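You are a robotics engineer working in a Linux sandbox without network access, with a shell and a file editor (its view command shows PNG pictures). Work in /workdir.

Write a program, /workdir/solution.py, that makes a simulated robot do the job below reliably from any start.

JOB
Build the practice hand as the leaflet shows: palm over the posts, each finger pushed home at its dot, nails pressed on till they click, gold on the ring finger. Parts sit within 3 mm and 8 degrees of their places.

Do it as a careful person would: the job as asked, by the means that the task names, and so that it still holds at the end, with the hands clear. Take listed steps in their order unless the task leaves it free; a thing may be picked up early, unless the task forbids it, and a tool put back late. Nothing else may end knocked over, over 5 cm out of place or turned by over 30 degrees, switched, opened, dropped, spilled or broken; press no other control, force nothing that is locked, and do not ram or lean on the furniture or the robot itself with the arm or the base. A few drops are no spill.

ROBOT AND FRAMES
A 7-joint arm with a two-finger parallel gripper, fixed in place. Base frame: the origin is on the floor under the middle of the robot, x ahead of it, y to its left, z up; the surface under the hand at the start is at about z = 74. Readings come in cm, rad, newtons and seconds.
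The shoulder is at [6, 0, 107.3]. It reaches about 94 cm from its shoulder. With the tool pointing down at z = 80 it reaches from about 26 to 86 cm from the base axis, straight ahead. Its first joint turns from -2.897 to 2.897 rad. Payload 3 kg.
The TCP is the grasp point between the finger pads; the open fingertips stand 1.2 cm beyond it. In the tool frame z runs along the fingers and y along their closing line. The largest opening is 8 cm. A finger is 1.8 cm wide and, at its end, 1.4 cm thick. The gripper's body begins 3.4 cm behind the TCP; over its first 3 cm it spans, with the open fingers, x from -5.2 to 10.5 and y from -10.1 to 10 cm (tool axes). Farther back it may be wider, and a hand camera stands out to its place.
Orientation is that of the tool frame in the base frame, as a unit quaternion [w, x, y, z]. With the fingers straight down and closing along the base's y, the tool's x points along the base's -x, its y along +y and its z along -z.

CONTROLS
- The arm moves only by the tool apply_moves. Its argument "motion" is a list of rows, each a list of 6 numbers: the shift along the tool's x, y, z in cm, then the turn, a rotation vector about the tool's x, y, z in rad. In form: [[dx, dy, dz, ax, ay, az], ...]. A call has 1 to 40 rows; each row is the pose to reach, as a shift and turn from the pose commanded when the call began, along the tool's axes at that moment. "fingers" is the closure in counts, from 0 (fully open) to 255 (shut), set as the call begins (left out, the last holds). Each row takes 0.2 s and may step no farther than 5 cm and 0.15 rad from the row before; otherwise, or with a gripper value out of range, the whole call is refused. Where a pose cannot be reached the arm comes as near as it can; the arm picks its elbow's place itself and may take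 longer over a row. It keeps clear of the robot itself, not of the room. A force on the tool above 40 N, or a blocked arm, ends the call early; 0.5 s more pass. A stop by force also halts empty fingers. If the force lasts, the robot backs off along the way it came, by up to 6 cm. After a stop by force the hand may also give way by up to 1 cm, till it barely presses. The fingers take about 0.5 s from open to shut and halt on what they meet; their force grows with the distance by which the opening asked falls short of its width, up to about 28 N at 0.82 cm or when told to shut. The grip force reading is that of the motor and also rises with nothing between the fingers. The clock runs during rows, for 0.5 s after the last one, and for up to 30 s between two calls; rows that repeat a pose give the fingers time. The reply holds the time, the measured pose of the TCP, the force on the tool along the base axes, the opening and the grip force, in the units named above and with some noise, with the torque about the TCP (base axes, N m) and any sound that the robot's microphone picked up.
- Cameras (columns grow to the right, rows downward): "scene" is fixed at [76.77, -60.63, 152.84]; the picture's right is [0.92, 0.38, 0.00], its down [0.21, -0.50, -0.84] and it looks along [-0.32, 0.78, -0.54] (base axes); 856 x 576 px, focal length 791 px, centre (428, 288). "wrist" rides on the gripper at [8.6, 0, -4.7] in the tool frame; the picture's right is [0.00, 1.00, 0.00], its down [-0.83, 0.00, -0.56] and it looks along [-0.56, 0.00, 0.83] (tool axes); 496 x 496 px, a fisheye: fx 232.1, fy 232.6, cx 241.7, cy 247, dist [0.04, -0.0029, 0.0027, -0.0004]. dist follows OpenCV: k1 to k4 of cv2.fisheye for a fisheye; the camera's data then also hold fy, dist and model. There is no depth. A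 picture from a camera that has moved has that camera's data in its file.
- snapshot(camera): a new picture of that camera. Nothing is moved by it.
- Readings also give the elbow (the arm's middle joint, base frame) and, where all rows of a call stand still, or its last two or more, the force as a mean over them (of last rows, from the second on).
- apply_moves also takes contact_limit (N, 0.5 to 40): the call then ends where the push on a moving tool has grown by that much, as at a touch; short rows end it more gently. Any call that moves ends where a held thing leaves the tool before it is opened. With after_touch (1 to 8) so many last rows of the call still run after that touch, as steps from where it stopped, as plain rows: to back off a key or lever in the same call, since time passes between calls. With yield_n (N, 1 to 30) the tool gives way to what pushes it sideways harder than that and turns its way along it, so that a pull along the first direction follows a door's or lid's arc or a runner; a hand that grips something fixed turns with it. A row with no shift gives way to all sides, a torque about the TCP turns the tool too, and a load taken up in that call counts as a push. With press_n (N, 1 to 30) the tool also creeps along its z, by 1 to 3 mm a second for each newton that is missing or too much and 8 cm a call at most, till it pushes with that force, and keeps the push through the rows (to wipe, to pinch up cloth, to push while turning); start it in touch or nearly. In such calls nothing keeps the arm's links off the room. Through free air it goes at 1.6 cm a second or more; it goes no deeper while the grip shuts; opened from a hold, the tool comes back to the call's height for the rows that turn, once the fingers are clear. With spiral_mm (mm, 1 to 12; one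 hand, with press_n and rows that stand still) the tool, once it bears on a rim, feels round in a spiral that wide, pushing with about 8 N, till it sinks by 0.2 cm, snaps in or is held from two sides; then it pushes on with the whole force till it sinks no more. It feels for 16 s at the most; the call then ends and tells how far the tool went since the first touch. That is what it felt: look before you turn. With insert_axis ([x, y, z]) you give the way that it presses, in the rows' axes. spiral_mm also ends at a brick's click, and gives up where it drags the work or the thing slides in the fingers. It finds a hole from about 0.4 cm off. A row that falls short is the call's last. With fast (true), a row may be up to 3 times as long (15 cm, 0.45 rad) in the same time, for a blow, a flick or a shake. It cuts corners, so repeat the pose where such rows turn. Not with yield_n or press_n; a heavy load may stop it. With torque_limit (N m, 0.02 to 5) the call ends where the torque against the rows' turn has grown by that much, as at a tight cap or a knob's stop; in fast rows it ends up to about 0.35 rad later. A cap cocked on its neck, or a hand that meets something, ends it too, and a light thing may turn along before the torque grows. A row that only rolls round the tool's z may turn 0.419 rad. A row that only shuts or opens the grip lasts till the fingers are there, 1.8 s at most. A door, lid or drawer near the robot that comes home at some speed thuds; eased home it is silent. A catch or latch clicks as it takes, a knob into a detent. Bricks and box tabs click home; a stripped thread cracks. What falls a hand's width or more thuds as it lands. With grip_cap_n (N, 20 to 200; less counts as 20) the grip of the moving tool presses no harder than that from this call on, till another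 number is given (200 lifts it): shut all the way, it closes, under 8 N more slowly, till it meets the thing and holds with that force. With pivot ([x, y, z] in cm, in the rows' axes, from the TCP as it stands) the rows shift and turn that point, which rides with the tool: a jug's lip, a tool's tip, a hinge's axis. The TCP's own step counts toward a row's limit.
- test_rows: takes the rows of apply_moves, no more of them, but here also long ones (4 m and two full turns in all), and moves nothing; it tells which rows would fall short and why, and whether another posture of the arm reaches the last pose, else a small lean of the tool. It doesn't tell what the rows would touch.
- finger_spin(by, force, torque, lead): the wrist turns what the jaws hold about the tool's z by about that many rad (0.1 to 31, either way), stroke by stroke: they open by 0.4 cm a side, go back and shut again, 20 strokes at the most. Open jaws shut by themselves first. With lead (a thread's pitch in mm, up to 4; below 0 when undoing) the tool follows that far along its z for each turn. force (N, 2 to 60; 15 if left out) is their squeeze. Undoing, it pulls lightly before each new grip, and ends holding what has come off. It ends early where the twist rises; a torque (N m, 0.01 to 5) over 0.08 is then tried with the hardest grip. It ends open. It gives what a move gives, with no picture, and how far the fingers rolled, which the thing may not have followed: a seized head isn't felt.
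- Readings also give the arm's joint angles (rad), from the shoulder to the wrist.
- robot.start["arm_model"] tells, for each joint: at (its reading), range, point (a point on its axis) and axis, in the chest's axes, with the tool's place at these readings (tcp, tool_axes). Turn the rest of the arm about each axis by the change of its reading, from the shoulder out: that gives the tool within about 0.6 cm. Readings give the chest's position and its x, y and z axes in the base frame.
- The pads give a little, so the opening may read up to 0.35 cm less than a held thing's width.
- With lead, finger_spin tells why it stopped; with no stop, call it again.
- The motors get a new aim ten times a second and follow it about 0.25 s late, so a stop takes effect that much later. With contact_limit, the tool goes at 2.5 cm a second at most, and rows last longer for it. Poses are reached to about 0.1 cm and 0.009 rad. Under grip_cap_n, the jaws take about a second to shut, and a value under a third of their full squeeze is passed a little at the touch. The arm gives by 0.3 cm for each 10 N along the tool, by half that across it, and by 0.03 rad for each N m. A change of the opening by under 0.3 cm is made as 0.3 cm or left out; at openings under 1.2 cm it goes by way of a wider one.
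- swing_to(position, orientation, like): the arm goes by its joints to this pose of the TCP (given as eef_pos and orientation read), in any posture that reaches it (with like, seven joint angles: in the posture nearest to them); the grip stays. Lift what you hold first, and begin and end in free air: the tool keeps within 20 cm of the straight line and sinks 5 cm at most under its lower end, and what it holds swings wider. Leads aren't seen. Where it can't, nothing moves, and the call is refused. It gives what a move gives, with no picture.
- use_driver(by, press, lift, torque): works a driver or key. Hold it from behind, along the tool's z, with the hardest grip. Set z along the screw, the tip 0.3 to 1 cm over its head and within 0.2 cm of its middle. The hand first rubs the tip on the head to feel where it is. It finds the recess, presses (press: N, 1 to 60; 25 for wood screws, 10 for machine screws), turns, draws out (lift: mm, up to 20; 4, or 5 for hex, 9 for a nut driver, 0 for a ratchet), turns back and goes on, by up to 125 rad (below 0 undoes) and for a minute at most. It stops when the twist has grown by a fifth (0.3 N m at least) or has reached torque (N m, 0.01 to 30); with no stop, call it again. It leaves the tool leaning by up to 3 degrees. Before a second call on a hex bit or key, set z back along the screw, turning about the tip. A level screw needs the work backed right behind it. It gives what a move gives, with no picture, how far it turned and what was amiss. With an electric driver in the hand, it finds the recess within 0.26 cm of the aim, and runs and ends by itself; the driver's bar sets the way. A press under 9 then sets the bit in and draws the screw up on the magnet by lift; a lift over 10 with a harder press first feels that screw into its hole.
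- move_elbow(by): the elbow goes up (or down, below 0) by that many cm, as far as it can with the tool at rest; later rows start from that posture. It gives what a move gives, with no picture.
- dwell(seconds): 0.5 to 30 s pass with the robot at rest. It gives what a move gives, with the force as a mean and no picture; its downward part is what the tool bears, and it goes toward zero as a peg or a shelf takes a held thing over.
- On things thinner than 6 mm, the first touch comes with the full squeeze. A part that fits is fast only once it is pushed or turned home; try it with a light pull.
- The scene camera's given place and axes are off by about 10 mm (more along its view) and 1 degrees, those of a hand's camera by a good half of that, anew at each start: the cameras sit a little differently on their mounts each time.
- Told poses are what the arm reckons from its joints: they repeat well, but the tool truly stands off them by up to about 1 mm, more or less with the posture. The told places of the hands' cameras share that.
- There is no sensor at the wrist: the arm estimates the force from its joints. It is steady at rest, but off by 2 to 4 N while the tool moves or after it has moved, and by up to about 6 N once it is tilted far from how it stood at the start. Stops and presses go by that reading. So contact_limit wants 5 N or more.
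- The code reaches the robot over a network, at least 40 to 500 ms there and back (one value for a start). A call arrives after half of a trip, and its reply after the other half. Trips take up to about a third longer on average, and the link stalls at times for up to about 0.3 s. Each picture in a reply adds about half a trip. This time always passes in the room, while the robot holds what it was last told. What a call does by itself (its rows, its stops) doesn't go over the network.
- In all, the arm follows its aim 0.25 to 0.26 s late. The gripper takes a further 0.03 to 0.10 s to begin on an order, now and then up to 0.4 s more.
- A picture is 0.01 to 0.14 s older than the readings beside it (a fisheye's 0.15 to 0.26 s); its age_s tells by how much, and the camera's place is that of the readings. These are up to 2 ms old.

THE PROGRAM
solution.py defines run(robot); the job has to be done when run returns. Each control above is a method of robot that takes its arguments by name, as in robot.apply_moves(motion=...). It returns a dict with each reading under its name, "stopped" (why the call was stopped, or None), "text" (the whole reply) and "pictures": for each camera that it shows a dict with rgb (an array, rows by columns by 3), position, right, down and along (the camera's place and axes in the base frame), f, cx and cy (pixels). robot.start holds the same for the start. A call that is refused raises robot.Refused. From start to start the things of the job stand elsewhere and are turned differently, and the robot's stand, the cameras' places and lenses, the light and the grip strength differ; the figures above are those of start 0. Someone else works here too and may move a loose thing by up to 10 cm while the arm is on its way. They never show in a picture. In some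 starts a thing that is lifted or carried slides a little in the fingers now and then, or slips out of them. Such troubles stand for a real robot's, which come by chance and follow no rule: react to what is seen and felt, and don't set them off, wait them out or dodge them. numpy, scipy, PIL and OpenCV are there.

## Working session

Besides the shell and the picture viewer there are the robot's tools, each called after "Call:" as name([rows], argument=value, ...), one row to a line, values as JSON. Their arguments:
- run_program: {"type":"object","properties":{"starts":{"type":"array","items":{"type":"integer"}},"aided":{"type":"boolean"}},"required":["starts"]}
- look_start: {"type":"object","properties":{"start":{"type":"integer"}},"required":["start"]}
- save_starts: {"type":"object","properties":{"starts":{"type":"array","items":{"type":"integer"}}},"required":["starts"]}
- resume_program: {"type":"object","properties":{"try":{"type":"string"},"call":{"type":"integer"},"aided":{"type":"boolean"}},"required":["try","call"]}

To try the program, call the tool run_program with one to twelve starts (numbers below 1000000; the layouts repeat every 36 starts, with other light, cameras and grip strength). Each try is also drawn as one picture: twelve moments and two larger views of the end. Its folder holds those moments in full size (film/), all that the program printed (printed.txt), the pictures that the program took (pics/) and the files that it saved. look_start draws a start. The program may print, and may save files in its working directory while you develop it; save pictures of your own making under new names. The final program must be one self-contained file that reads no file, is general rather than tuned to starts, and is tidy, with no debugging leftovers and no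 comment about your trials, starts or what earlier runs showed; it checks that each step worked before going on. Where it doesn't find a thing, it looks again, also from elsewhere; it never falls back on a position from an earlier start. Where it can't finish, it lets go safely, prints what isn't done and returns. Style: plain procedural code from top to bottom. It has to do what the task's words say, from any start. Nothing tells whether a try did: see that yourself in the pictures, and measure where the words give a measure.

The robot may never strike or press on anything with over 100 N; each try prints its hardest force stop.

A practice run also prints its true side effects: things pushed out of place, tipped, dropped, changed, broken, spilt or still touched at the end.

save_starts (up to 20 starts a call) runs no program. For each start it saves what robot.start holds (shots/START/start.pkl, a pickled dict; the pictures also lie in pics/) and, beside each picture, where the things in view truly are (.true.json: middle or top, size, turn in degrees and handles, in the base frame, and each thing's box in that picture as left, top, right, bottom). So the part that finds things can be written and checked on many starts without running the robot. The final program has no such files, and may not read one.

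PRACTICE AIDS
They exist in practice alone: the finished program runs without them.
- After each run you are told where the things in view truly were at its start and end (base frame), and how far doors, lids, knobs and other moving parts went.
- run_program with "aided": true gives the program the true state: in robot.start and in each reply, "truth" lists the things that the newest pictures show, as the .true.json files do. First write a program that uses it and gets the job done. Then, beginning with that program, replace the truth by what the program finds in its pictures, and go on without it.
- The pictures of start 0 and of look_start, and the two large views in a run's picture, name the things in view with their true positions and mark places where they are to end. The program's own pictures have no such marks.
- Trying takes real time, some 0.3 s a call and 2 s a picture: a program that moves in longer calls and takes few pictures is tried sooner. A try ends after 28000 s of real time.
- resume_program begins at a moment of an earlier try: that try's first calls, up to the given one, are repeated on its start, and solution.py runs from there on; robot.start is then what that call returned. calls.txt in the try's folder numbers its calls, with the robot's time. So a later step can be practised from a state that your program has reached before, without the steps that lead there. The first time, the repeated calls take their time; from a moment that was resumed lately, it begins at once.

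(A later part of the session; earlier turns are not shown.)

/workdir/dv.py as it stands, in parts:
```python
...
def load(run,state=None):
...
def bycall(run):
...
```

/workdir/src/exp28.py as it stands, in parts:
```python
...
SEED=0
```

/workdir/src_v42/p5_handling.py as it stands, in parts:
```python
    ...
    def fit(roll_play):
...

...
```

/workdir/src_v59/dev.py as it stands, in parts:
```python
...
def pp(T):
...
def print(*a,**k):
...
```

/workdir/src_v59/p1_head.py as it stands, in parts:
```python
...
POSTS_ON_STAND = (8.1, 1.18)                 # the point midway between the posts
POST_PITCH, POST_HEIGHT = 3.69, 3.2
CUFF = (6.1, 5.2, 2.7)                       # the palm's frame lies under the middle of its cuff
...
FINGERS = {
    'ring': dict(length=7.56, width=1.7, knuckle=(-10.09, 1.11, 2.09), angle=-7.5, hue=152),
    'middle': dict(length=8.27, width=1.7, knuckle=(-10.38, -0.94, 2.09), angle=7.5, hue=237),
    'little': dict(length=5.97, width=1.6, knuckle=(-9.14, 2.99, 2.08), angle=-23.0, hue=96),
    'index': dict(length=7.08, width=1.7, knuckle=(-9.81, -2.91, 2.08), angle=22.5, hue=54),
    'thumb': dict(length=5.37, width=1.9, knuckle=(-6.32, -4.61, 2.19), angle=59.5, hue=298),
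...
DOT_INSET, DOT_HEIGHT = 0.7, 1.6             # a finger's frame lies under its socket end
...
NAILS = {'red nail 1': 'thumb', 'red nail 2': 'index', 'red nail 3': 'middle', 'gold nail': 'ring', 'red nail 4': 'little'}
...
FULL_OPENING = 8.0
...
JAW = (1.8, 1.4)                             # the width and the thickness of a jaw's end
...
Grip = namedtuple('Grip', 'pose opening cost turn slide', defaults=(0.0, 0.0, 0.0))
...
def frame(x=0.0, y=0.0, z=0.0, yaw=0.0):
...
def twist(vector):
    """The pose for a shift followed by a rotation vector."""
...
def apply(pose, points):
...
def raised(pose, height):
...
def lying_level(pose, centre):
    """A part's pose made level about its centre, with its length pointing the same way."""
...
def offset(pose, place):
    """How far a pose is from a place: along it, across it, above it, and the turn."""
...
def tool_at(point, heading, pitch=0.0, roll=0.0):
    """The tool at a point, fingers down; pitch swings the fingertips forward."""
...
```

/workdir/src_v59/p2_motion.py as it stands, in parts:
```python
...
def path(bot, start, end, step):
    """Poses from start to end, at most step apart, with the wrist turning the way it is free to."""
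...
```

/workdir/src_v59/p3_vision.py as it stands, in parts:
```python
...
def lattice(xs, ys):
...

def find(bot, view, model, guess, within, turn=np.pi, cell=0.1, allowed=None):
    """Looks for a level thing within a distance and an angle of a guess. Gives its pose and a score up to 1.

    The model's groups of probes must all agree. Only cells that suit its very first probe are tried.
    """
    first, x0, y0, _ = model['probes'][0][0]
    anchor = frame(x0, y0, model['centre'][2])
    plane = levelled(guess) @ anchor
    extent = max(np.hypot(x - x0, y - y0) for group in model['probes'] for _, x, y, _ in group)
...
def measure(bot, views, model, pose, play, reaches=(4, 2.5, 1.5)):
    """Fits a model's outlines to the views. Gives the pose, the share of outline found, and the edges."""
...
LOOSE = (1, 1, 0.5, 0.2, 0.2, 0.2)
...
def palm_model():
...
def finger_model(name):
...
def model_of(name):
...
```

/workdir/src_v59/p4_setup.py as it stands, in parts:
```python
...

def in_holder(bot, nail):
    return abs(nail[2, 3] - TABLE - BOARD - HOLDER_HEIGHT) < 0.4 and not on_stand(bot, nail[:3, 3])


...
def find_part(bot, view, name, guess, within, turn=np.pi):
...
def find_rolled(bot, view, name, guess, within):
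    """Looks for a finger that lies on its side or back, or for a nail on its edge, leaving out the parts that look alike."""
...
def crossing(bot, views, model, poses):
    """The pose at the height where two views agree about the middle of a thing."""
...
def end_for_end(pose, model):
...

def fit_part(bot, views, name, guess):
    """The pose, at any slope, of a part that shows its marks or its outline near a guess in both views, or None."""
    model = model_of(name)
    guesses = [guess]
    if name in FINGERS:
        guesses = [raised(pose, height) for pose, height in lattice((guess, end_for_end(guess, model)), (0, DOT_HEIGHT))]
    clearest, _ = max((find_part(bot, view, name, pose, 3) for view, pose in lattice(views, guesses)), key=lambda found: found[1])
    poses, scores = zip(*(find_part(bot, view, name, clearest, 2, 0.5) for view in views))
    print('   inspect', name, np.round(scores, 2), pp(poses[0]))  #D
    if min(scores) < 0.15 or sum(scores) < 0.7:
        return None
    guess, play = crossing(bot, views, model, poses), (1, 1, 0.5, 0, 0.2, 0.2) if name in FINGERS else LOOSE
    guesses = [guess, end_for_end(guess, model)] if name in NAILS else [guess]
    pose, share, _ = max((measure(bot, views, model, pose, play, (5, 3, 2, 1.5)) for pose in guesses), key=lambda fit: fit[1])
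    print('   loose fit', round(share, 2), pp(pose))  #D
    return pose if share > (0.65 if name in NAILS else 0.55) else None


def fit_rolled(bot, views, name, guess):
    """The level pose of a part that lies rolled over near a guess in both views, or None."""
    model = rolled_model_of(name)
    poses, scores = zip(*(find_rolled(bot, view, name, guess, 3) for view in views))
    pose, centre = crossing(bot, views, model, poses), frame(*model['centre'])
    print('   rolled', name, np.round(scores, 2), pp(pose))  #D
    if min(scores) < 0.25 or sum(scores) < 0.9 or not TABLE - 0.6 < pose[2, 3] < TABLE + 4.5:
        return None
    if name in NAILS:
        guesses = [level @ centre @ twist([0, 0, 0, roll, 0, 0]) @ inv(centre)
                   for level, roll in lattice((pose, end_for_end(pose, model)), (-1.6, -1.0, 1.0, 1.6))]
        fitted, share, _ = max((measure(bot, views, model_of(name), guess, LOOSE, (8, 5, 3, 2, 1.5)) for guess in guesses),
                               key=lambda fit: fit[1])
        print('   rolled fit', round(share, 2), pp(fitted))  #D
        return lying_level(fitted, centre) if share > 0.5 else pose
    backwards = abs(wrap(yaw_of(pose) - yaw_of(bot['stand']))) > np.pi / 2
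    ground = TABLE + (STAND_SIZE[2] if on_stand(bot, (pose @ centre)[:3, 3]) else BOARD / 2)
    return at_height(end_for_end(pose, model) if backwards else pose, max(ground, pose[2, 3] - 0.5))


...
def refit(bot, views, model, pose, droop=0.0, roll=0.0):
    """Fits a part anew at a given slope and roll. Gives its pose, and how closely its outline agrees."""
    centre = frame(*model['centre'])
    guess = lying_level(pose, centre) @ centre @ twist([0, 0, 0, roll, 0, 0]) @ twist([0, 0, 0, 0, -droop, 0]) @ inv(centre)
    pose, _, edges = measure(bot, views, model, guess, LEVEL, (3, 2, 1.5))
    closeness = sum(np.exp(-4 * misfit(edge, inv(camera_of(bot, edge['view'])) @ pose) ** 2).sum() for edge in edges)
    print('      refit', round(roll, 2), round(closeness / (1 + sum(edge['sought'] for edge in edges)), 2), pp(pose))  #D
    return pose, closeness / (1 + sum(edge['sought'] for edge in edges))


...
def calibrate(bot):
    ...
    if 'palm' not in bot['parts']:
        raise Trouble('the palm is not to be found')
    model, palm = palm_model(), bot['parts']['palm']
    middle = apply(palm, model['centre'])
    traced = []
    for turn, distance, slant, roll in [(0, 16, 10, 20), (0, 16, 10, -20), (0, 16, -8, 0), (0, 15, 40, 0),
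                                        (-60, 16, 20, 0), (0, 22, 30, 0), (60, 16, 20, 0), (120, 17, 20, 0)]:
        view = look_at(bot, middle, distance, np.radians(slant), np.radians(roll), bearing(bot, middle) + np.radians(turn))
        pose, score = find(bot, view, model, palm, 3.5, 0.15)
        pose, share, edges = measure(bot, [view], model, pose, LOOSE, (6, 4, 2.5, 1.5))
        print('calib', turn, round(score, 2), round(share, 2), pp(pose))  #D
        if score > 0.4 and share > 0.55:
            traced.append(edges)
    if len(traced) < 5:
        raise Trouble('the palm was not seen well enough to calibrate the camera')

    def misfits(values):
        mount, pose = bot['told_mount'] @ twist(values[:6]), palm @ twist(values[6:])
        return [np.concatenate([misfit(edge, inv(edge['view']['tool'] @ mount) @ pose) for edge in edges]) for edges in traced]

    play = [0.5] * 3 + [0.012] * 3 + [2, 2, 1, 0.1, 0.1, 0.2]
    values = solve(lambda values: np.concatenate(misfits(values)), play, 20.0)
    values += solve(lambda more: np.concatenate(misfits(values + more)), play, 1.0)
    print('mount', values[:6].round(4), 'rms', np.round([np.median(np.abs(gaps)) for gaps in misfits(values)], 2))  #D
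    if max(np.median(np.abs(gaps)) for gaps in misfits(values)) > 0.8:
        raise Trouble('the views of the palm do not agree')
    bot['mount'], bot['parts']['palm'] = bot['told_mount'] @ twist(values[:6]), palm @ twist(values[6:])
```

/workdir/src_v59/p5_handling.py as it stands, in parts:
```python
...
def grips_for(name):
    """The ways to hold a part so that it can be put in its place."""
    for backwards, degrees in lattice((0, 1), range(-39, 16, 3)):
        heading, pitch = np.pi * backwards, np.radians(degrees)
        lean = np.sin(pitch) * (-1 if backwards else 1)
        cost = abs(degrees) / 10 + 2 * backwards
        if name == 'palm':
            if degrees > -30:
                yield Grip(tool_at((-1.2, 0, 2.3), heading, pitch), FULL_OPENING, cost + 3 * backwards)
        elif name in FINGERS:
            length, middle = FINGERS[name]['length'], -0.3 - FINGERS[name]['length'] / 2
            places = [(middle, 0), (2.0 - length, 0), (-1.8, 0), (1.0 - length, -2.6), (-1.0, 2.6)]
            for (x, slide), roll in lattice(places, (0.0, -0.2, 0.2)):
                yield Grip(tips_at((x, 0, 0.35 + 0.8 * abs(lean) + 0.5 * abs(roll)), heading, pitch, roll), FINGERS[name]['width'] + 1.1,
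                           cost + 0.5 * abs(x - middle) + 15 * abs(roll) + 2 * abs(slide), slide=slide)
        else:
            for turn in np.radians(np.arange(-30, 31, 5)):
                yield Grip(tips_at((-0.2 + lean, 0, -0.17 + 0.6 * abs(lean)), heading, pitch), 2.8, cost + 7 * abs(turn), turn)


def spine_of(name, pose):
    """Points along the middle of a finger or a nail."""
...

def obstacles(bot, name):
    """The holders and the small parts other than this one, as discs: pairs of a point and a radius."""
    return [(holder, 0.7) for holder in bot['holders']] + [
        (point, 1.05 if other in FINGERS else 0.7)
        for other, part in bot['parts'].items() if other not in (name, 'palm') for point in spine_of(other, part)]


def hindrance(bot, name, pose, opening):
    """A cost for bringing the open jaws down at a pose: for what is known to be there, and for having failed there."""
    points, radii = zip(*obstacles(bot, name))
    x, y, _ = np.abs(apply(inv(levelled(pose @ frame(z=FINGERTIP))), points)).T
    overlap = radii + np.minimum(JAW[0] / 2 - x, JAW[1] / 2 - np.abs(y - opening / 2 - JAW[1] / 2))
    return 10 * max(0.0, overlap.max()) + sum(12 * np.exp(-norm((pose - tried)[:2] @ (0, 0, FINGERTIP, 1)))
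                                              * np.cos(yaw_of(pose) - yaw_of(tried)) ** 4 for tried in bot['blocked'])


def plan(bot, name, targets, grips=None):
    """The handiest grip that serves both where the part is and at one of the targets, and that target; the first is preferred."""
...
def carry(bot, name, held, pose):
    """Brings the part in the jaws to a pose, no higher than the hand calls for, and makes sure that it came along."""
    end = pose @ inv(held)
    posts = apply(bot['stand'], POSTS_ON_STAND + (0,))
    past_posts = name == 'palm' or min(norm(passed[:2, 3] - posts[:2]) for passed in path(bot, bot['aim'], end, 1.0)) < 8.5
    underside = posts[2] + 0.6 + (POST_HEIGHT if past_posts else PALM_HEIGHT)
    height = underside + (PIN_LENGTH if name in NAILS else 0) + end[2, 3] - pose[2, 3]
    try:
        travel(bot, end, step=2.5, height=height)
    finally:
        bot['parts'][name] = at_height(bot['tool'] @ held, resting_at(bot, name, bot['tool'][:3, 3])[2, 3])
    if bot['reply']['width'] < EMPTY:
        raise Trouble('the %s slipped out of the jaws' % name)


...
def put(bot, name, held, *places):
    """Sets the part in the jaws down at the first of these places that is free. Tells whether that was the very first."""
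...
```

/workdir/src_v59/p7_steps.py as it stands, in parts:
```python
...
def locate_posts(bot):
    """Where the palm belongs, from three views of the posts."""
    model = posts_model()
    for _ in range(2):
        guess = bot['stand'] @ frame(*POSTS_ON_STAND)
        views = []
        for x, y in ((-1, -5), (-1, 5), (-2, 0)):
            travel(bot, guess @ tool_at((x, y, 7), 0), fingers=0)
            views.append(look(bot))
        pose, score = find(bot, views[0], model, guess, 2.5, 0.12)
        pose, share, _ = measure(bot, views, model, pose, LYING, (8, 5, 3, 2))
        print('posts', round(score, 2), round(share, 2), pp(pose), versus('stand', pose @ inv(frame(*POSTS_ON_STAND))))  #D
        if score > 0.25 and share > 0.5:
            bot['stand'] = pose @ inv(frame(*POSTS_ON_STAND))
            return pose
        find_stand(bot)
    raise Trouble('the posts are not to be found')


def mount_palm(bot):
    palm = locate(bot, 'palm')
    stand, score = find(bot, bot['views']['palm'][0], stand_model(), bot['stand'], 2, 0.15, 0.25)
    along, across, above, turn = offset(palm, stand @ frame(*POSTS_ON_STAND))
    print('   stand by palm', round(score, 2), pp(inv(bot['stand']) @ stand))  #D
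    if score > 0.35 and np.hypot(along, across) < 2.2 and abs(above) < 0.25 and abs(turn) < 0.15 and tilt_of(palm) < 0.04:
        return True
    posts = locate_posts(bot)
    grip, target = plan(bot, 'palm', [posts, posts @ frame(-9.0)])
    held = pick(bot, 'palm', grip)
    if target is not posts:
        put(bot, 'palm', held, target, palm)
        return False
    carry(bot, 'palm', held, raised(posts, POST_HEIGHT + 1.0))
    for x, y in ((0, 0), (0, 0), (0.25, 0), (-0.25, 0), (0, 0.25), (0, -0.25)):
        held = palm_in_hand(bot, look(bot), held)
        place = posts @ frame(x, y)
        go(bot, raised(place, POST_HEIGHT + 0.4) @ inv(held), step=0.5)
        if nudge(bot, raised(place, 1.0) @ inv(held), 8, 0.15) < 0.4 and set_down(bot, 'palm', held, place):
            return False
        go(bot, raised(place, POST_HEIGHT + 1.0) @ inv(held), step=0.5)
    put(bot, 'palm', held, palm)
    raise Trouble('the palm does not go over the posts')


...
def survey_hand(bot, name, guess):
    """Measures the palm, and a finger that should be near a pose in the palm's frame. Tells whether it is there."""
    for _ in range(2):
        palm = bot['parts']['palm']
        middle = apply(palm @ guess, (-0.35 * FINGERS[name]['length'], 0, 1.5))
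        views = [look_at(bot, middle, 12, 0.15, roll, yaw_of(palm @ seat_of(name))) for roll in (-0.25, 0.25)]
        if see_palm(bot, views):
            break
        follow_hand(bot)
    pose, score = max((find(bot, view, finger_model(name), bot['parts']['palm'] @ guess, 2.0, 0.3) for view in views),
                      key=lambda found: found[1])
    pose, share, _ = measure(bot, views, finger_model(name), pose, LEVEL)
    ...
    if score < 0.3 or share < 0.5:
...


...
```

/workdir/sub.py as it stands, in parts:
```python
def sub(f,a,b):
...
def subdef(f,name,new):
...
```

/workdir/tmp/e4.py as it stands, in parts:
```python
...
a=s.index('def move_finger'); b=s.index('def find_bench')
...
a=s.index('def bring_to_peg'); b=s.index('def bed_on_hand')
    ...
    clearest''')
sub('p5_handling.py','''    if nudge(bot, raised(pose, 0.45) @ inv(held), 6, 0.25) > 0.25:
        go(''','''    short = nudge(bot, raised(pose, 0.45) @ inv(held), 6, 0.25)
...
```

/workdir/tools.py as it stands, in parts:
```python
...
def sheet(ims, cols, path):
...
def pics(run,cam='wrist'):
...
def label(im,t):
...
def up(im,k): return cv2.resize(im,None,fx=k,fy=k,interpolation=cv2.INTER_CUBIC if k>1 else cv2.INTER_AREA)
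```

```bash
cd /workdir && cat sub.py showl.py && PYTHONPATH=. python3 - <<'E'
from sub import *
sub('src/p4_setup.py',"""        pose, score = find(bot, view, model, palm, 3.5, 0.15)
""","""        pose, score = best_of(find(bot, view, model, raised(palm, height), 3.5, 0.15) for height in np.linspace(-3, 3, 7))
""")
sub('src/p4_setup.py',"play = [0.5] * 3 + [0.012] * 3","play = [0.5, 0.5, 1.0] + [0.012] * 3")
sub('src/p3_vision.py',"""def find(bot, view, model""",'''def best_of(results):
    """The result with the highest score, which is its second item."""
    return max(results, key=lambda result: result[1])


def find(bot, view, model''')
E
grep -n "key=lambda f" src/p*.py; for s in 0 12 22; do echo; echo START $s; grep -v -E "calib|elbow|lifted" runs/060_start$s/log.txt | awk '/=====/{f=1} f' | cut -c1-150 | head -48; done
```

```text
def sub(f,a,b):
    f='/workdir/src/'+f; s=open(f).read(); assert s.count(a)==1,(f,a,s.count(a)); open(f,'w').write(s.replace(a,b))
def subdef(f,name,new):
    import re
    f='/workdir/src/'+f; s=open(f).read(); a=s.index('def %s('%name); m=re.search(r'\n\n\n(?=\S)|\Z',s[a:]); b=a+m.start()
    open(f,'w').write(s[:a]+new.strip('\n')+(s[b:] if s[b:].strip() else '\n\n\n' if not f.endswith('p7_steps.py') else '\n'))
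import sys
from tools import *
# showl.py RUN x,y,z half first last : crops round a point
import solution as S
run=sys.argv[1]; c=np.array(eval(sys.argv[2]),float); half=int(sys.argv[3]); a=int(sys.argv[4]); b=int(sys.argv[5])
ims=[]
for p in pics(run):
    n=int(p['file'].split('_')[0])
    if not a<=n<=b: continue
    q=S.apply(S.inv(S.told_pose(p)),c)
    if q[2]<np.cos(.9)*np.linalg.norm(q): continue
    u,v=S.project(p,q).astype(int); im=np.pad(p['rgb'],((half,half),(half,half),(0,0)))[v:v+2*half,u:u+2*half]
    if im.shape[:2]==(2*half,2*half): ims.append(label(up(im.copy(),300/(2*half)),'%d d%.0f'%(n,np.linalg.norm(q))))
sheet(ims[:12],4,sys.argv[6] if len(sys.argv)>6 else 'tmp/a.png')
src/p4_setup.py:105:                pose, score = max((pose, score), find_rolled(bot, view, name, guess, 17), key=lambda found: found[1])
src/p4_setup.py:140:    clearest, _ = max((find_part(bot, view, name, pose, 3) for view, pose in lattice(views, guesses)), key=lambda found: found[1])
src/p4_setup.py:147:    pose, share, _ = max((measure(bot, views, model, pose, play, (5, 3, 2, 1.5)) for pose in guesses), key=lambda fit: fit[1])
src/p4_setup.py:164:                               key=lambda fit: fit[1])
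src/p4_setup.py:196:    return grounded(max(fits, key=lambda fit: fit[1])[0], PIN_LENGTH)
src/p7_steps.py:85:                      key=lambda found: found[1])

START 0
===== the palm 26 50.1
   inspect palm [0.99 0.98] (51.09 16.95 74.58 | -108.7)
   loose fit 0.97 (51.15 16.94 74.59 | -108.4 lean 0.4 0.1)
      refit 0.0 0.79 (51.13 16.95 74.60 | -108.4)
   inspected palm  (51.13 16.95 74.60 | -108.4) 
   stand by palm 0.0 (0.00 0.00 0.00 | 0.0)
posts 0.38 0.79 (41.37 49.82 75.30 | 37.6) 
   plan palm cost 5.3 own 5.3 turn 0 slide 0.0 (-1.20 0.00 2.30 | 180.0 lean 0.0 3.0) [True, False]
   confirm palm 0.8 (0.02 -0.01 0.00 | 0.1)
   gripped palm 5.18 (0.01 -0.02 -0.01 | 0.2 lean -0.3 -0.1)
===== dropped palm 44 (6.35 -4.56 0.00 | -24.3)
Trying again: dropped on purpose
   inspect palm [0.99 0.98] (44.54 41.20 75.30 | 0.2)
   loose fit 0.97 (44.51 41.32 75.29 | 0.9 lean -0.2 -0.1)
      refit 0.0 0.81 (44.51 41.33 75.29 | 0.9)
   inspected palm  (44.51 41.33 75.29 | 0.9) 
   stand by palm 0.61 (-0.01 -0.09 0.00 | -1.0)
posts 0.59 0.83 (41.36 49.82 75.30 | 37.7) 
   plan palm cost 0.0 own 0.0 turn 0 slide 0.0 (-1.20 0.00 2.30 | -0.0) [True, False]
   confirm palm 0.95 (0.01 0.02 0.00 | 0.0)
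   gripped palm 5.18 (0.03 -0.00 -0.01 | -0.1 lean -0.2 0.3)
===== dropped palm 63 (7.26 -1.91 0.00 | -13.1)
Trying again: dropped on purpose
   inspect palm [0.99 0.97] (43.76 43.72 75.30 | 10.3)
   loose fit 0.97 (43.68 43.86 75.28 | 11.1 lean -0.3 -0.1)
      refit 0.0 0.77 (43.68 43.86 75.28 | 11.1)
   inspected palm  (43.68 43.86 75.28 | 11.1) 
   stand by palm 0.57 (0.14 -0.01 0.00 | -0.6)
posts 0.66 0.75 (41.38 49.82 75.30 | 37.6) 
   plan palm cost 0.0 own 0.0 turn 0 slide 0.0 (-1.20 0.00 2.30 | -0.0) [True, False]
   confirm palm 0.95 (-0.01 -0.01 0.00 | 0.1)
   gripped palm 5.18 (-0.02 0.04 -0.00 | -0.1 lean -0.1 -0.2)
===== dropped palm 82 (8.13 1.22 0.00 | 0.2)
Trying again: dropped on purpose
   inspect palm [0.79 0.75] (40.97 48.35 75.30 | 38.1)
   loose fit 0.38 (40.80 48.74 75.95 | 38.9 lean 5.2 -2.5)
   search palm 0.8 (40.93 48.35 75.30 | 37.9)
   inspect palm [0.8  0.78] (41.08 48.26 75.30 | 37.4)
   loose fit 0.44 (40.87 48.55 75.68 | 37.8 lean 5.2 -0.8)
   search palm 0.84 (41.05 48.22 75.30 | 36.9)
   inspect palm [0.81 0.79] (41.06 48.28 75.30 | 37.5)
   loose fit 0.41 (40.94 48.41 75.39 | 37.1 lean 4.2 0.3)
   search palm 0.84 (41.04 48.22 75.30 | 37.0)
Stopped the palm is not to be found
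calls 102 pics 40 sim 179.6 real 175

START 12
===== the palm 26 50.5
   inspect palm [0.98 0.98] (69.11 33.79 74.53 | 50.5)
   loose fit 0.94 (68.94 33.90 74.52 | 51.5 lean 0.1 -0.1)
      refit 0.0 0.74 (68.94 33.90 74.52 | 51.5)
   inspected palm  (68.94 33.90 74.52 | 51.5) 
   stand by palm 0.19 (0.53 -1.10 0.00 | 8.4)
posts 0.62 0.83 (51.19 51.00 75.30 | 44.7) 
   plan palm cost 0.0 own 0.0 turn 0 slide 0.0 (-1.20 0.00 2.30 | -0.0) [True, False]
   confirm palm 0.86 (-0.02 -0.02 0.00 | -0.0)
   gripped palm 5.18 (-0.01 0.01 0.03 | -0.0 lean 0.1 0.0)
===== dropped palm 44 (8.14 -2.80 0.00 | 1.1)
Trying again: dropped on purpose
   inspect palm [0.98 0.96] (56.18 46.30 75.30 | 45.0)
   loose fit 0.97 (56.06 46.37 75.17 | 45.9 lean 0.5 0.2)
      refit 0.0 0.77 (56.07 46.36 75.17 | 45.9)
   inspected palm  (56.07 46.36 75.17 | 45.9) 
   stand by palm 0.6 (0.08 0.08 0.00 | -1.1)
posts 0.68 0.74 (51.21 51.01 75.30 | 44.7) 
   plan palm cost 0.0 own 0.0 turn 0 slide 0.0 (-1.20 0.00 2.30 | -0.0) [True, False]
   confirm palm 0.9 (-0.02 0.02 0.00 | 0.0)
   gripped palm 5.18 (0.03 0.03 -0.00 | 0.4 lean 0.0 -0.1)
===== dropped palm 63 (8.17 1.13 0.00 | -0.1)
Trying again: dropped on purpose
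   inspect palm [0.62 0.78] (51.73 49.67 75.30 | 52.2)
   loose fit 0.45 (51.35 50.15 76.05 | 51.7 lean 5.5 -0.5)
   search palm 0.9 (51.51 49.87 75.30 | 51.6)
   inspect palm [0.71 0.75] (51.83 49.69 75.30 | 51.3)
   loose fit 0.38 (51.72 49.92 75.98 | 48.5 lean 8.1 0.5)
   search palm 0.93 (51.58 49.87 75.30 | 51.0)
   inspect palm [0.7  0.74] (51.78 49.70 75.30 | 51.6)
   loose fit 0.44 (51.60 50.02 76.08 | 48.6 lean 13.6 0.4)
   search palm 0.93 (51.57 49.86 75.30 | 51.1)
Stopped the palm is not to be found
calls 83 pics 34 sim 147.2 real 140

START 22
===== the palm 26 60.5
   inspect palm [0.99 0.98] (61.11 33.46 74.54 | 38.7)
   loose fit 0.95 (60.99 33.63 74.54 | 39.7 lean 0.2 0.1)
      refit 0.0 0.68 (60.99 33.63 74.54 | 39.7)
   inspected palm  (60.99 33.63 74.54 | 39.7) 
   stand by palm 0.2 (0.32 -0.39 0.00 | 7.4)
posts 0.75 0.8 (42.85 51.16 75.30 | 44.5) 
   plan palm cost 0.0 own 0.0 turn 0 slide 0.0 (-1.20 0.00 2.30 | -0.0) [True, False]
   confirm palm 0.9 (0.01 -0.03 0.00 | -0.1)
   gripped palm 5.18 (-0.03 0.00 -0.04 | -0.0 lean -0.0 0.1)
===== dropped palm 44 (8.24 -4.81 0.00 | -1.4)
Trying again: dropped on purpose
   inspect palm [0.99 0.98] (49.35 44.89 75.30 | 42.2)
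   loose fit 0.96 (49.20 45.06 75.29 | 43.2 lean 0.1 0.4)
      refit 0.0 0.68 (49.21 45.06 75.30 | 43.2)
   inspected palm  (49.21 45.06 75.30 | 43.2) 
   stand by palm 0.51 (-0.00 -0.13 0.00 | 0.4)
posts 0.79 0.73 (42.86 51.15 75.30 | 44.5) 
   plan palm cost 0.0 own 0.0 turn 0 slide 0.0 (-1.20 0.00 2.30 | -0.0) [True, False]
   confirm palm 0.88 (-0.03 -0.04 0.00 | -0.1)
   gripped palm 5.18 (0.00 0.00 0.02 | -0.3 lean -0.1 -0.1)
===== dropped palm 63 (8.20 -1.23 0.00 | -0.0)
Trying again: dropped on purpose
   inspect palm [0.99 0.98] (46.82 47.46 75.30 | 43.5)
   loose fit 0.97 (46.68 47.59 75.24 | 44.4 lean 0.2 0.3)
      refit 0.0 0.75 (46.69 47.59 75.25 | 44.4)
   inspected palm  (46.69 47.59 75.25 | 44.4) 
   stand by palm 0.62 (-0.16 0.05 0.00 | -1.0)
posts 0.83 0.57 (42.86 51.11 75.30 | 44.1) 
   plan palm cost 0.0 own 0.0 turn 0 slide 0.0 (-1.20 0.00 2.30 | -0.0) [True, False]
   confirm palm 0.89 (-0.01 -0.05 0.00 | -0.0)
      #78 {'contact_limit': 8} [45.82, 46.7, 79.33] F [2.2, -0.9, 0.1] w 7.97 row 11: changed by as much as was asked; 
      #79 {'contact_limit': 8} [45.84, 46.65, 79.41] F [1.2, -2.0, 2.9] w 7.97 row 2: changed by as much as was asked;  
Trying again: the jaws met something on the way down to the palm
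   inspect palm [0.99 0.99] (46.80 47.45 75.23 | 43.7)
   loose fit 0.96 (46.67 47.59 75.25 | 44.4 lean 0.2 0.2)
      refit 0.0 0.69 (46.68 47.59 75.26 | 44.4)
   inspected palm  (46.68 47.59 75.26 | 44.4) 
   stand by palm 0.58 (-0.13 0.00 0.00 | -0.4)
posts 0.85 0.6 (42.84 51.17 75.30 | 44.8) 
   plan palm cost 9.6 own 2.7 turn 0 slide 0.0 (-1.20 0.00 2.30 | -0.0 lean 0.0 27.0) [True, False]
   confirm palm 0.95 (-0.00 0.04 0.00 | -0.1)
      #94 {'contact_limit': 8} [45.82, 46.78, 79.45] F [0.2, -2.1, 0.7] w 7.97 row 10: changed by as much as was asked; 
      #95 {'contact_limit': 8} [45.82, 46.78, 79.42] F [-0.9, -2.3, -0.1] w 7.97 row 2: changed by as much as was asked;  
Trying again: the jaws met something on the way down to the palm
   inspect palm [0.99 0.98] (46.79 47.47 75.25 | 43.6)
   loose fit 0.97 (46.64 47.59 75.24 | 44.5 lean 0.3 0.0)
      refit 0.0 0.74 (46.65 47.59 75.25 | 44.5)Traceback (most recent call last):
  File "<stdin>", line 2, in <module>
  File "/workdir/sub.py", line 2, in sub
    f='/workdir/src/'+f; s=open(f).read(); assert s.count(a)==1,(f,a,s.count(a)); open(f,'w').write(s.replace(a,b))
                           ~~~~^^^
FileNotFoundError: [Errno 2] No such file or directory: '/workdir/src/src/p4_setup.py'
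```

```bash
cd /workdir && PYTHONPATH=. python3 - <<'E'
from sub import *
sub('p4_setup.py',"""        pose, score = find(bot, view, model, palm, 3.5, 0.15)
""","""        pose, score = best_of(find(bot, view, model, raised(palm, height), 3.5, 0.15) for height in range(-3, 4))
""")
sub('p4_setup.py',"play = [0.5] * 3 + [0.012] * 3","play = [0.5, 0.5, 1.0] + [0.012] * 3")
sub('p3_vision.py',"""def find(bot, view, model""",'''def best_of(results):
    """The result with the highest score, which is its second item."""
    return max(results, key=lambda result: result[1])


def find(bot, view, model''')
sub('p4_setup.py',"max((pose, score), find_rolled(bot, view, name, guess, 17), key=lambda found: found[1])","best_of([(pose, score), find_rolled(bot, view, name, guess, 17)])")
sub('p4_setup.py',"max((find_part(bot, view, name, pose, 3) for view, pose in lattice(views, guesses)), key=lambda found: found[1])","best_of(find_part(bot, view, name, pose, 3) for view, pose in lattice(views, guesses))")
sub('p4_setup.py',"max((measure(bot, views, model, pose, play, (5, 3, 2, 1.5)) for pose in guesses), key=lambda fit: fit[1])","best_of(measure(bot, views, model, pose, play, (5, 3, 2, 1.5)) for pose in guesses)")
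sub('p4_setup.py',"""max((measure(bot, views, model_of(name), guess, LOOSE, (8, 5, 3, 2, 1.5)) for guess in guesses),
                               key=lambda fit: fit[1])""","best_of(measure(bot, views, model_of(name), guess, LOOSE, (8, 5, 3, 2, 1.5)) for guess in guesses)")
sub('p4_setup.py',"max(fits, key=lambda fit: fit[1])","best_of(fits)")
sub('p7_steps.py',"""max((find(bot, view, finger_model(name), bot['parts']['palm'] @ guess, 2.0, 0.3) for view in views),
                      key=lambda found: found[1])""","best_of(find(bot, view, finger_model(name), bot['parts']['palm'] @ guess, 2.0, 0.3) for view in views)")
E
./build.sh src/exp28.py; python3 - <<'E'
import sys; sys.path.insert(0,'.')
from dv import *
ims=[]
for run,c in (('060_start0',82),('060_start12',63),('060_start22',63)):
    b=bycall(run); ks=[b[k] for k in sorted(b) if k>c][:2]
    P={int(p['file'].split('_')[0]):p for p in pics(run)}
    ims+=[label(up(P[k]['rgb'][40:440,48:448].copy(),1),run+' %d'%k) for k in ks]
sheet(ims[0::2]+ims[1::2],3,'tmp/a.png')
E
```

```text
(no output)
```

View /workdir/tmp/a.png

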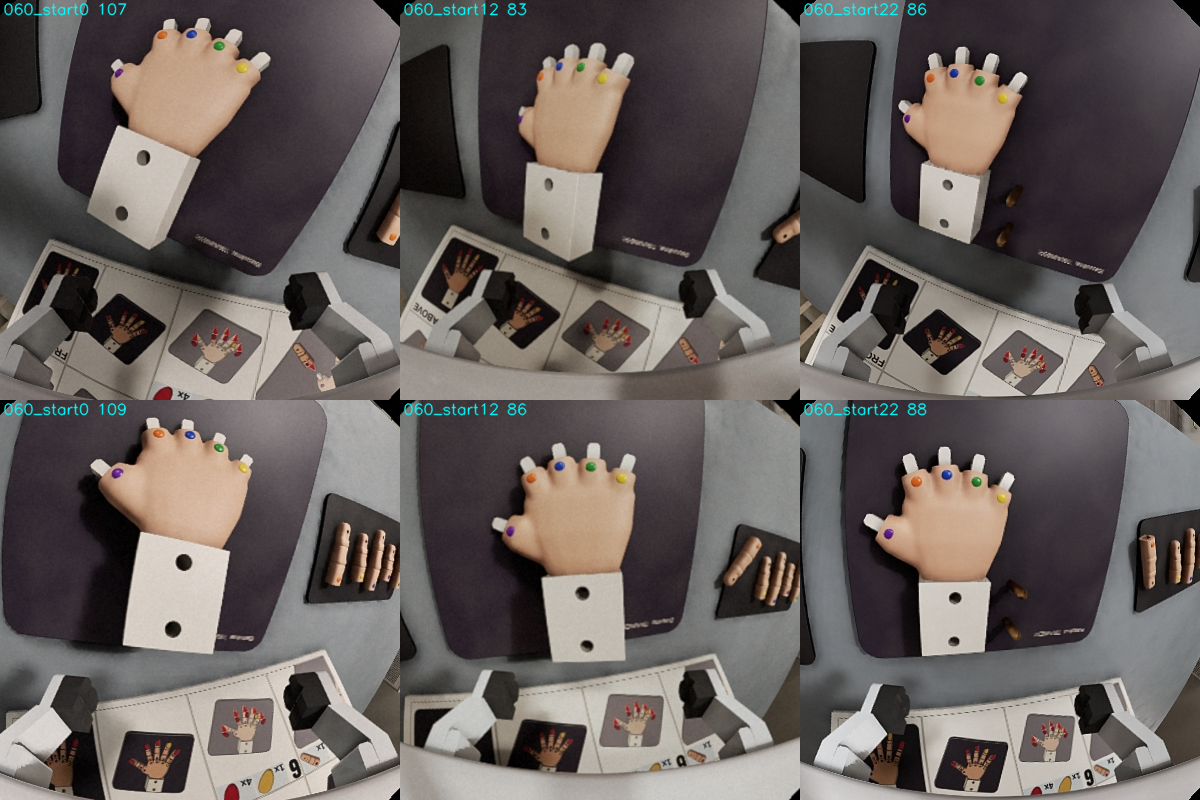

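```bash
cd /workdir && grep -h -o "Trying again: .*" runs/036*/log.txt runs/045*/log.txt runs/051*/log.txt | sort | uniq -c | sort -rn; grep -l "palm slipped" runs/*/log.txt runs/*/printed.txt; cat > tmp/t5.py <<'E'
import sys; sys.path.insert(0,'.')
from dv import *
model=palm_model(); centre=frame(*model['centre'])
for run,c in (('060_start0',82),('060_start12',63)):
    bot,P,V=load(run,c); b=bycall(run); ks=[b[k] for k in sorted(b) if k>c]
    for pair in (ks[:2],ks[3:5]):
        views=[V(k) for k in pair]; guess=bot['parts']['palm']
        fs=[find_part(bot,v,'palm',raised(guess,h),3) for v,h in lattice(views,(0,1.6))]
        print(run,pair,[round(f[1],2) for f in fs]); clearest=best_of(fs)[0]
        poses,scores=zip(*(find_part(bot, view, 'palm', clearest, 2, 0.5) for view in views))
        g=crossing(bot,views,model,poses); print(' ',scores,pp(g))
        piv=frame(-9.2,-.7,2.1)
        for roll,pitch in lattice((0,-.3,.3),(0,-.3)):
            t=time.time(); p,s,_=measure(bot,views,model,g@piv@twist([0,0,0,roll,pitch,0])@inv(piv),LOOSE,(16,12,8,5,3,2,1.5))
            print('   ',roll,pitch,round(s,2),pp(inv(bot['stand'])@p),round(time.time()-t,2))
E
python3 tmp/t5.py
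```

```text
     29 Trying again: the jaws did not get the index
     24 Trying again: the red nail 4 cannot be reached
     17 Trying again: the jaws did not get the ring
      4 Trying again: the jaws met something on the way down to the little
      3 Trying again: the little is not where it was
      3 Trying again: the jaws met something on the way down to the red nail 1
      3 Trying again: the arm did not get where it was sent (stopped in row 14: the held thing left the tool; the commanded pose is now the measured one)
      3 Trying again: the arm did not get where it was sent (stopped in row 11: the held thing left the tool; the commanded pose is now the measured one)
      2 Trying again: the jaws did not get the little
      2 Trying again: the arm did not get where it was sent (stopped in row 7: the held thing left the tool; the commanded pose is now the measured one)
      1 Trying again: there is no free place for the index
      1 Trying again: the thumb is not where it was
      1 Trying again: the red nail 4 slipped out of the jaws
      1 Trying again: the pin of the red nail 2 does not find its hole
      1 Trying again: the jaws met something on the way down to the ring
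      1 Trying again: the jaws met something on the way down to the red nail 4
      1 Trying again: the jaws did not get the gold nail
      1 Trying again: the arm did not get where it was sent (stopped in row 8: the held thing left the tool; the commanded pose is now the measured one)
      1 Trying again: the arm did not get where it was sent (stopped in row 4: the held thing left the tool; the commanded pose is now the measured one)
      1 Trying again: the arm did not get where it was sent (stopped in row 3: the held thing left the tool; the commanded pose is now the measured one)
      1 Trying again: the arm did not get where it was sent (stopped in row 2: the held thing left the tool; the commanded pose is now the measured one)
      1 Trying again: the arm did not get where it was sent (stopped in row 2: the force on the tool passed its limit at 52 N (the readings are from after the stop); the commanded pose is now the measured one)
      1 Trying again: the arm did not get where it was sent (stopped in row 2: the force on the tool passed its limit at 50 N (the readings are from after the stop); the commanded pose is now the measured one)
      1 Trying again: the arm did not get where it was sent (stopped in row 20: the held thing left the tool; the commanded pose is now the measured one)
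      1 Trying again: the arm did not get where it was sent (stopped in row 13: the held thing left the tool; the commanded pose is now the measured one)
      1 Trying again: the arm did not get where it was sent (stopped in row 10: the held thing left the tool; the commanded pose is now the measured one)
060_start0 [107, 109] [0.8, 0.64, 0.77, 0.68]
  (0.7933112978935242, 0.74796462059021) (40.76 48.49 75.77 | 39.0)
    0 0 0.53 (7.03 0.59 2.59 | 1.5 lean 1.2 -14.3) 0.13
    0 -0.3 0.97 (7.07 0.26 3.39 | 0.2 lean 4.6 -17.7) 0.13
    -0.3 0 0.33 (7.02 0.15 0.89 | -1.9 lean 8.6 -4.1) 0.13
    -0.3 -0.3 0.97 (7.07 0.26 3.39 | 0.2 lean 4.6 -17.7) 0.14
    0.3 0 0.97 (7.07 0.26 3.39 | 0.2 lean 4.6 -17.7) 0.14
    0.3 -0.3 0.97 (7.07 0.26 3.39 | 0.2 lean 4.7 -17.8) 0.14
060_start0 [114, 116] [0.81, 0.67, 0.8, 0.7]
  (0.8047873377799988, 0.7880881428718567) (40.99 48.25 75.52 | 37.3)
    0 0 0.38 (7.05 0.17 1.25 | -1.4 lean 7.5 -5.9) 0.13
    0 -0.3 0.97 (7.05 0.25 3.42 | 0.2 lean 4.6 -17.8) 0.13
    -0.3 0 0.4 (7.01 0.32 0.85 | -0.6 lean 5.7 -3.5) 0.13
    -0.3 -0.3 0.97 (7.05 0.25 3.42 | 0.2 lean 4.6 -17.8) 0.14
    0.3 0 0.44 (7.04 0.42 1.13 | 0.2 lean 5.3 -5.1) 0.13
    0.3 -0.3 0.97 (7.05 0.25 3.42 | 0.2 lean 4.6 -17.8) 0.13
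060_start12 [83, 86] [0.58, 0.45, 0.8, 0.8]
  (0.4433343708515167, 0.7980209589004517) (51.79 50.27 75.87 | 49.5)
    0 0 0.95 (7.86 0.11 3.02 | 6.4 lean 19.6 -11.4) 0.14
    0 -0.3 0.95 (7.86 0.11 3.02 | 6.4 lean 19.6 -11.4) 0.14
    -0.3 0 0.95 (7.86 0.11 3.02 | 6.4 lean 19.6 -11.4) 0.13
    -0.3 -0.3 0.95 (7.86 0.11 3.02 | 6.4 lean 19.6 -11.4) 0.13
    0.3 0 0.95 (7.86 0.11 3.02 | 6.4 lean 19.6 -11.4) 0.13
    0.3 -0.3 0.95 (7.86 0.11 3.02 | 6.4 lean 19.6 -11.4) 0.14
060_start12 [91, 93] [0.65, 0.47, 0.76, 0.83]
  (0.44559141993522644, 0.8207913041114807) (51.92 50.16 75.96 | 48.3)
    0 0 0.95 (7.85 0.15 3.07 | 6.5 lean 20.0 -11.6) 0.14
    0 -0.3 0.95 (7.85 0.15 3.07 | 6.5 lean 20.0 -11.6) 0.13
    -0.3 0 0.95 (7.85 0.15 3.07 | 6.5 lean 20.0 -11.6) 0.13
    -0.3 -0.3 0.95 (7.85 0.15 3.07 | 6.5 lean 20.0 -11.6) 0.13
    0.3 0 0.95 (7.85 0.15 3.07 | 6.5 lean 20.0 -11.6) 0.14
    0.3 -0.3 0.95 (7.85 0.15 3.07 | 6.5 lean 20.0 -11.6) 0.13
```

```bash
cd /workdir && for f in runs/0*/log.txt runs/0[0-2]*/printed.txt; do awk -v f=$f '/gripped/{g=$2" "$3" "$4} /held thing left/ && /#[0-9]/{print f, g}' $f; done | awk '{print $2}' | sort | uniq -c;  for f in runs/0*/log.txt runs/0[0-2]*/printed.txt; do awk -v f=$f '/gripped/{g=$2" "$3" "$4} /held thing left/ && /#[0-9]/{print f, g}' $f; done | grep palm; grep -h "in hand palm" runs/036*/log.txt runs/045*/log.txt runs/051*/log.txt | cut -c1-90
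```

```text
      2 
      5 gold
      4 index
      1 little
      1 middle
      3 palm
     13 red
      6 ring
      2 thumb
runs/045_start92/log.txt palm 5.17 (-0.01
runs/057_start20/log.txt palm 5.17 (-0.03
runs/013_start24/printed.txt palm 5.18 (0.03
   in hand palm 0.58 (-0.01 -0.05 -0.00 | -0.0 lean 0.4 -0.2)
   in hand palm 0.85 (0.00 -0.00 0.01 | 0.0 lean 0.9 -0.4)
   in hand palm 0.72 (0.01 -0.06 0.00 | -0.2 lean 0.7 0.1)
   in hand palm 0.76 (-0.04 -0.00 0.01 | 0.0 lean 0.8 -0.3)
   in hand palm 0.79 (0.04 -0.02 -0.09 | -0.2 lean 0.1 -2.1)
   in hand palm 0.84 (0.05 -0.08 0.00 | -0.4 lean 0.5 -0.2)
   in hand palm 0.77 (0.01 -0.01 0.02 | 0.2 lean 0.7 0.0)
   in hand palm 0.78 (0.15 0.01 0.01 | -0.2 lean 0.4 -4.0)
   in hand palm 0.67 (0.00 -0.07 -0.01 | -0.2 lean 0.3 0.0)
   in hand palm 0.88 (-0.06 -0.03 0.05 | 0.3 lean 0.7 -0.3)
   in hand palm 0.83 (-0.01 -0.01 0.02 | -0.1 lean 0.8 -0.3)
   in hand palm 0.73 (-0.02 0.04 0.01 | 0.1 lean 0.5 -0.2)
   in hand palm 0.77 (-0.01 -0.01 -0.06 | -0.3 lean 0.5 0.0)
   in hand palm 0.68 (0.03 -0.02 -0.06 | 0.0 lean 0.8 -0.2)
   in hand palm 0.85 (-0.00 0.05 -0.00 | 0.1 lean 0.6 -0.0)
   in hand palm 0.76 (-0.01 0.02 -0.01 | -0.2 lean 1.0 0.1)
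   in hand palm 0.7 (-0.05 0.01 -0.00 | -0.1 lean 0.3 -0.1)
   in hand palm 0.78 (0.02 -0.04 -0.00 | -0.3 lean 0.4 0.1)
   in hand palm 0.82 (0.04 -0.04 -0.01 | -0.2 lean 0.8 -0.0)
   in hand palm 0.87 (0.02 -0.04 -0.02 | -0.2 lean 0.3 -0.1)
   in hand palm 0.73 (0.04 -0.02 -0.01 | 0.0 lean 0.5 0.0)
   in hand palm 0.79 (-0.02 0.00 -0.02 | 0.1 lean 0.6 0.1)
   in hand palm 0.79 (0.01 0.03 -0.00 | -0.2 lean 0.3 -0.2)
   in hand palm 0.83 (-0.01 -0.04 0.00 | -0.2 lean 0.6 0.2)
   in hand palm 0.69 (-0.00 -0.01 -0.00 | -0.1 lean 0.7 -0.2)
   in hand palm 0.83 (0.09 -0.02 0.05 | 0.1 lean 0.6 -3.5)
```

```bash
cd /workdir && PYTHONPATH=. python3 - <<'E'
from sub import *
subdef('p4_setup.py','fit_part','''
def leaning(pose, point, roll, pitch):
    """A pose that is rolled and pitched about a point of its own."""
    return pose @ twist([*point, roll, 0, 0]) @ twist([0, 0, 0, 0, pitch, 0]) @ inv(frame(*point))


def fit_part(bot, views, name, guess):
    """The pose, at any slope, of a part that shows its marks or its outline near a guess in both views, or None."""
    model = model_of(name)
    guesses = [guess, end_for_end(guess, model)] if name in FINGERS else [guess]
    if name not in NAILS:
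        guesses += [raised(pose, DOT_HEIGHT) for pose in guesses]
    clearest, _ = best_of(find_part(bot, view, name, pose, 3) for view, pose in lattice(views, guesses))
    poses, scores = zip(*(find_part(bot, view, name, clearest, 2, 0.5) for view in views))
    print('   inspect', name, np.round(scores, 2), pp(poses[0]))  #D
    if min(scores) < 0.15 or sum(scores) < 0.7:
        return None
    guess = crossing(bot, views, model, poses)
    if name in FINGERS:
        fits = [measure(bot, views, model, guess, (1, 1, 0.5, 0, 0.2, 0.2), (5, 3, 2, 1.5))]
    elif name in NAILS:
        fits = [measure(bot, views, model, pose, LOOSE, (5, 3, 2, 1.5)) for pose in (guess, end_for_end(guess, model))]
    else:
        fits = [measure(bot, views, model, leaning(guess, FINGERS['middle']['knuckle'], roll, pitch), LOOSE, (16, 12, 8, 5, 3, 2, 1.5))
                for roll, pitch in lattice((0, -0.35, 0.35), (0, -0.3, 0.3))]
    pose, share, _ = best_of(fits)
    print('   loose fit', round(share, 2), pp(pose))  #D
    return pose if share > (0.65 if name in NAILS else 0.55) else None
''')
sub('p4_setup.py',"""        guesses = [level @ centre @ twist([0, 0, 0, roll, 0, 0]) @ inv(centre)
                   for level, roll in lattice((pose, end_for_end(pose, model)), (-1.6, -1.0, 1.0, 1.6))]
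""","""        guesses = [leaning(level, model['centre'], roll, 0)
                   for level, roll in lattice((pose, end_for_end(pose, model)), (-1.6, -1.0, 1.0, 1.6))]
""")
sub('p4_setup.py',"""    centre = frame(*model['centre'])
    guess = lying_level(pose, centre) @ centre @ twist([0, 0, 0, roll, 0, 0]) @ twist([0, 0, 0, 0, -droop, 0]) @ inv(centre)
""","""    guess = leaning(lying_level(pose, frame(*model['centre'])), model['centre'], roll, -droop)
""")
sub('p5_handling.py',"""            if degrees > -30:
                yield Grip(tool_at((-1.2, 0, 2.3), heading, pitch), FULL_OPENING, cost + 3 * backwards)
""","""            for shift in np.arange(-0.8, 2.5, 0.4) if degrees > -30 else ():
                yield Grip(tool_at((shift - 1.2, 0, 2.3), heading, pitch), FULL_OPENING, cost + 3 * backwards + 3 * abs(shift))
""")
subdef('p5_handling.py','obstacles','''
def obstacles(bot, name):
    """The holders, the posts and the small parts other than this one, as discs: pairs of a point and a radius."""
    posts = apply(place_of_palm(bot), [(-POST_PITCH / 2, 0, 0), (POST_PITCH / 2, 0, 0)])
    return [(holder, 0.7) for holder in bot['holders']] + [(post, 0.6) for post in posts] + [
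        (point, 1.05 if other in FINGERS else 0.7)
        for other, part in bot['parts'].items() if other not in (name, 'palm') for point in spine_of(other, part)]
''')
sub('p5_handling.py',"""    overlap = radii + np.minimum(JAW[0] / 2 - x, JAW[1] / 2 - np.abs(y - opening / 2 - JAW[1] / 2))
""","""    inner = (CUFF[1] if name == 'palm' else opening) / 2
    overlap = radii + np.min([JAW[0] / 2 - x, y - inner, opening / 2 + JAW[1] - y], axis=0)
""")
sub('p5_handling.py',"posts = apply(bot['stand'], POSTS_ON_STAND + (0,))","posts = place_of_palm(bot)[:3, 3]")
sub('p4_setup.py',"""def in_holder(bot""","""def place_of_palm(bot):
    return bot['stand'] @ frame(*POSTS_ON_STAND)


def in_holder(bot""")
sub('p7_steps.py',"guess = bot['stand'] @ frame(*POSTS_ON_STAND)","guess = place_of_palm(bot)")
sub('p7_steps.py',"""    posts = locate_posts(bot)
    grip, target = plan(bot, 'palm', [posts, posts @ frame(-9.0)])
""","""    along, across, _, _ = offset(place_of_palm(bot), palm)
    hides_posts = np.hypot(along - np.clip(along, -9, 1), across) < 7
    posts = place_of_palm(bot) if hides_posts else locate_posts(bot)
    in_front = posts @ frame(-9.0)
    grip, target = plan(bot, 'palm', [in_front] if hides_posts else [posts, in_front])
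""")
sub('p7_steps.py',"""    if target is not posts:
        put(bot, 'palm', held, target, palm)""","""    if target is in_front:
        put(bot, 'palm', held, in_front, palm)""")
sub('p7_steps.py',"""def mount_palm(bot):
""",'''def mount_palm(bot):
    """Lowers the palm over the posts; by way of the room in front of them if it hides them or has to be gripped anew."""
''')
E
./build.sh src/exp28.py; python3 -c "import solution"
```

```text
(no output)
```

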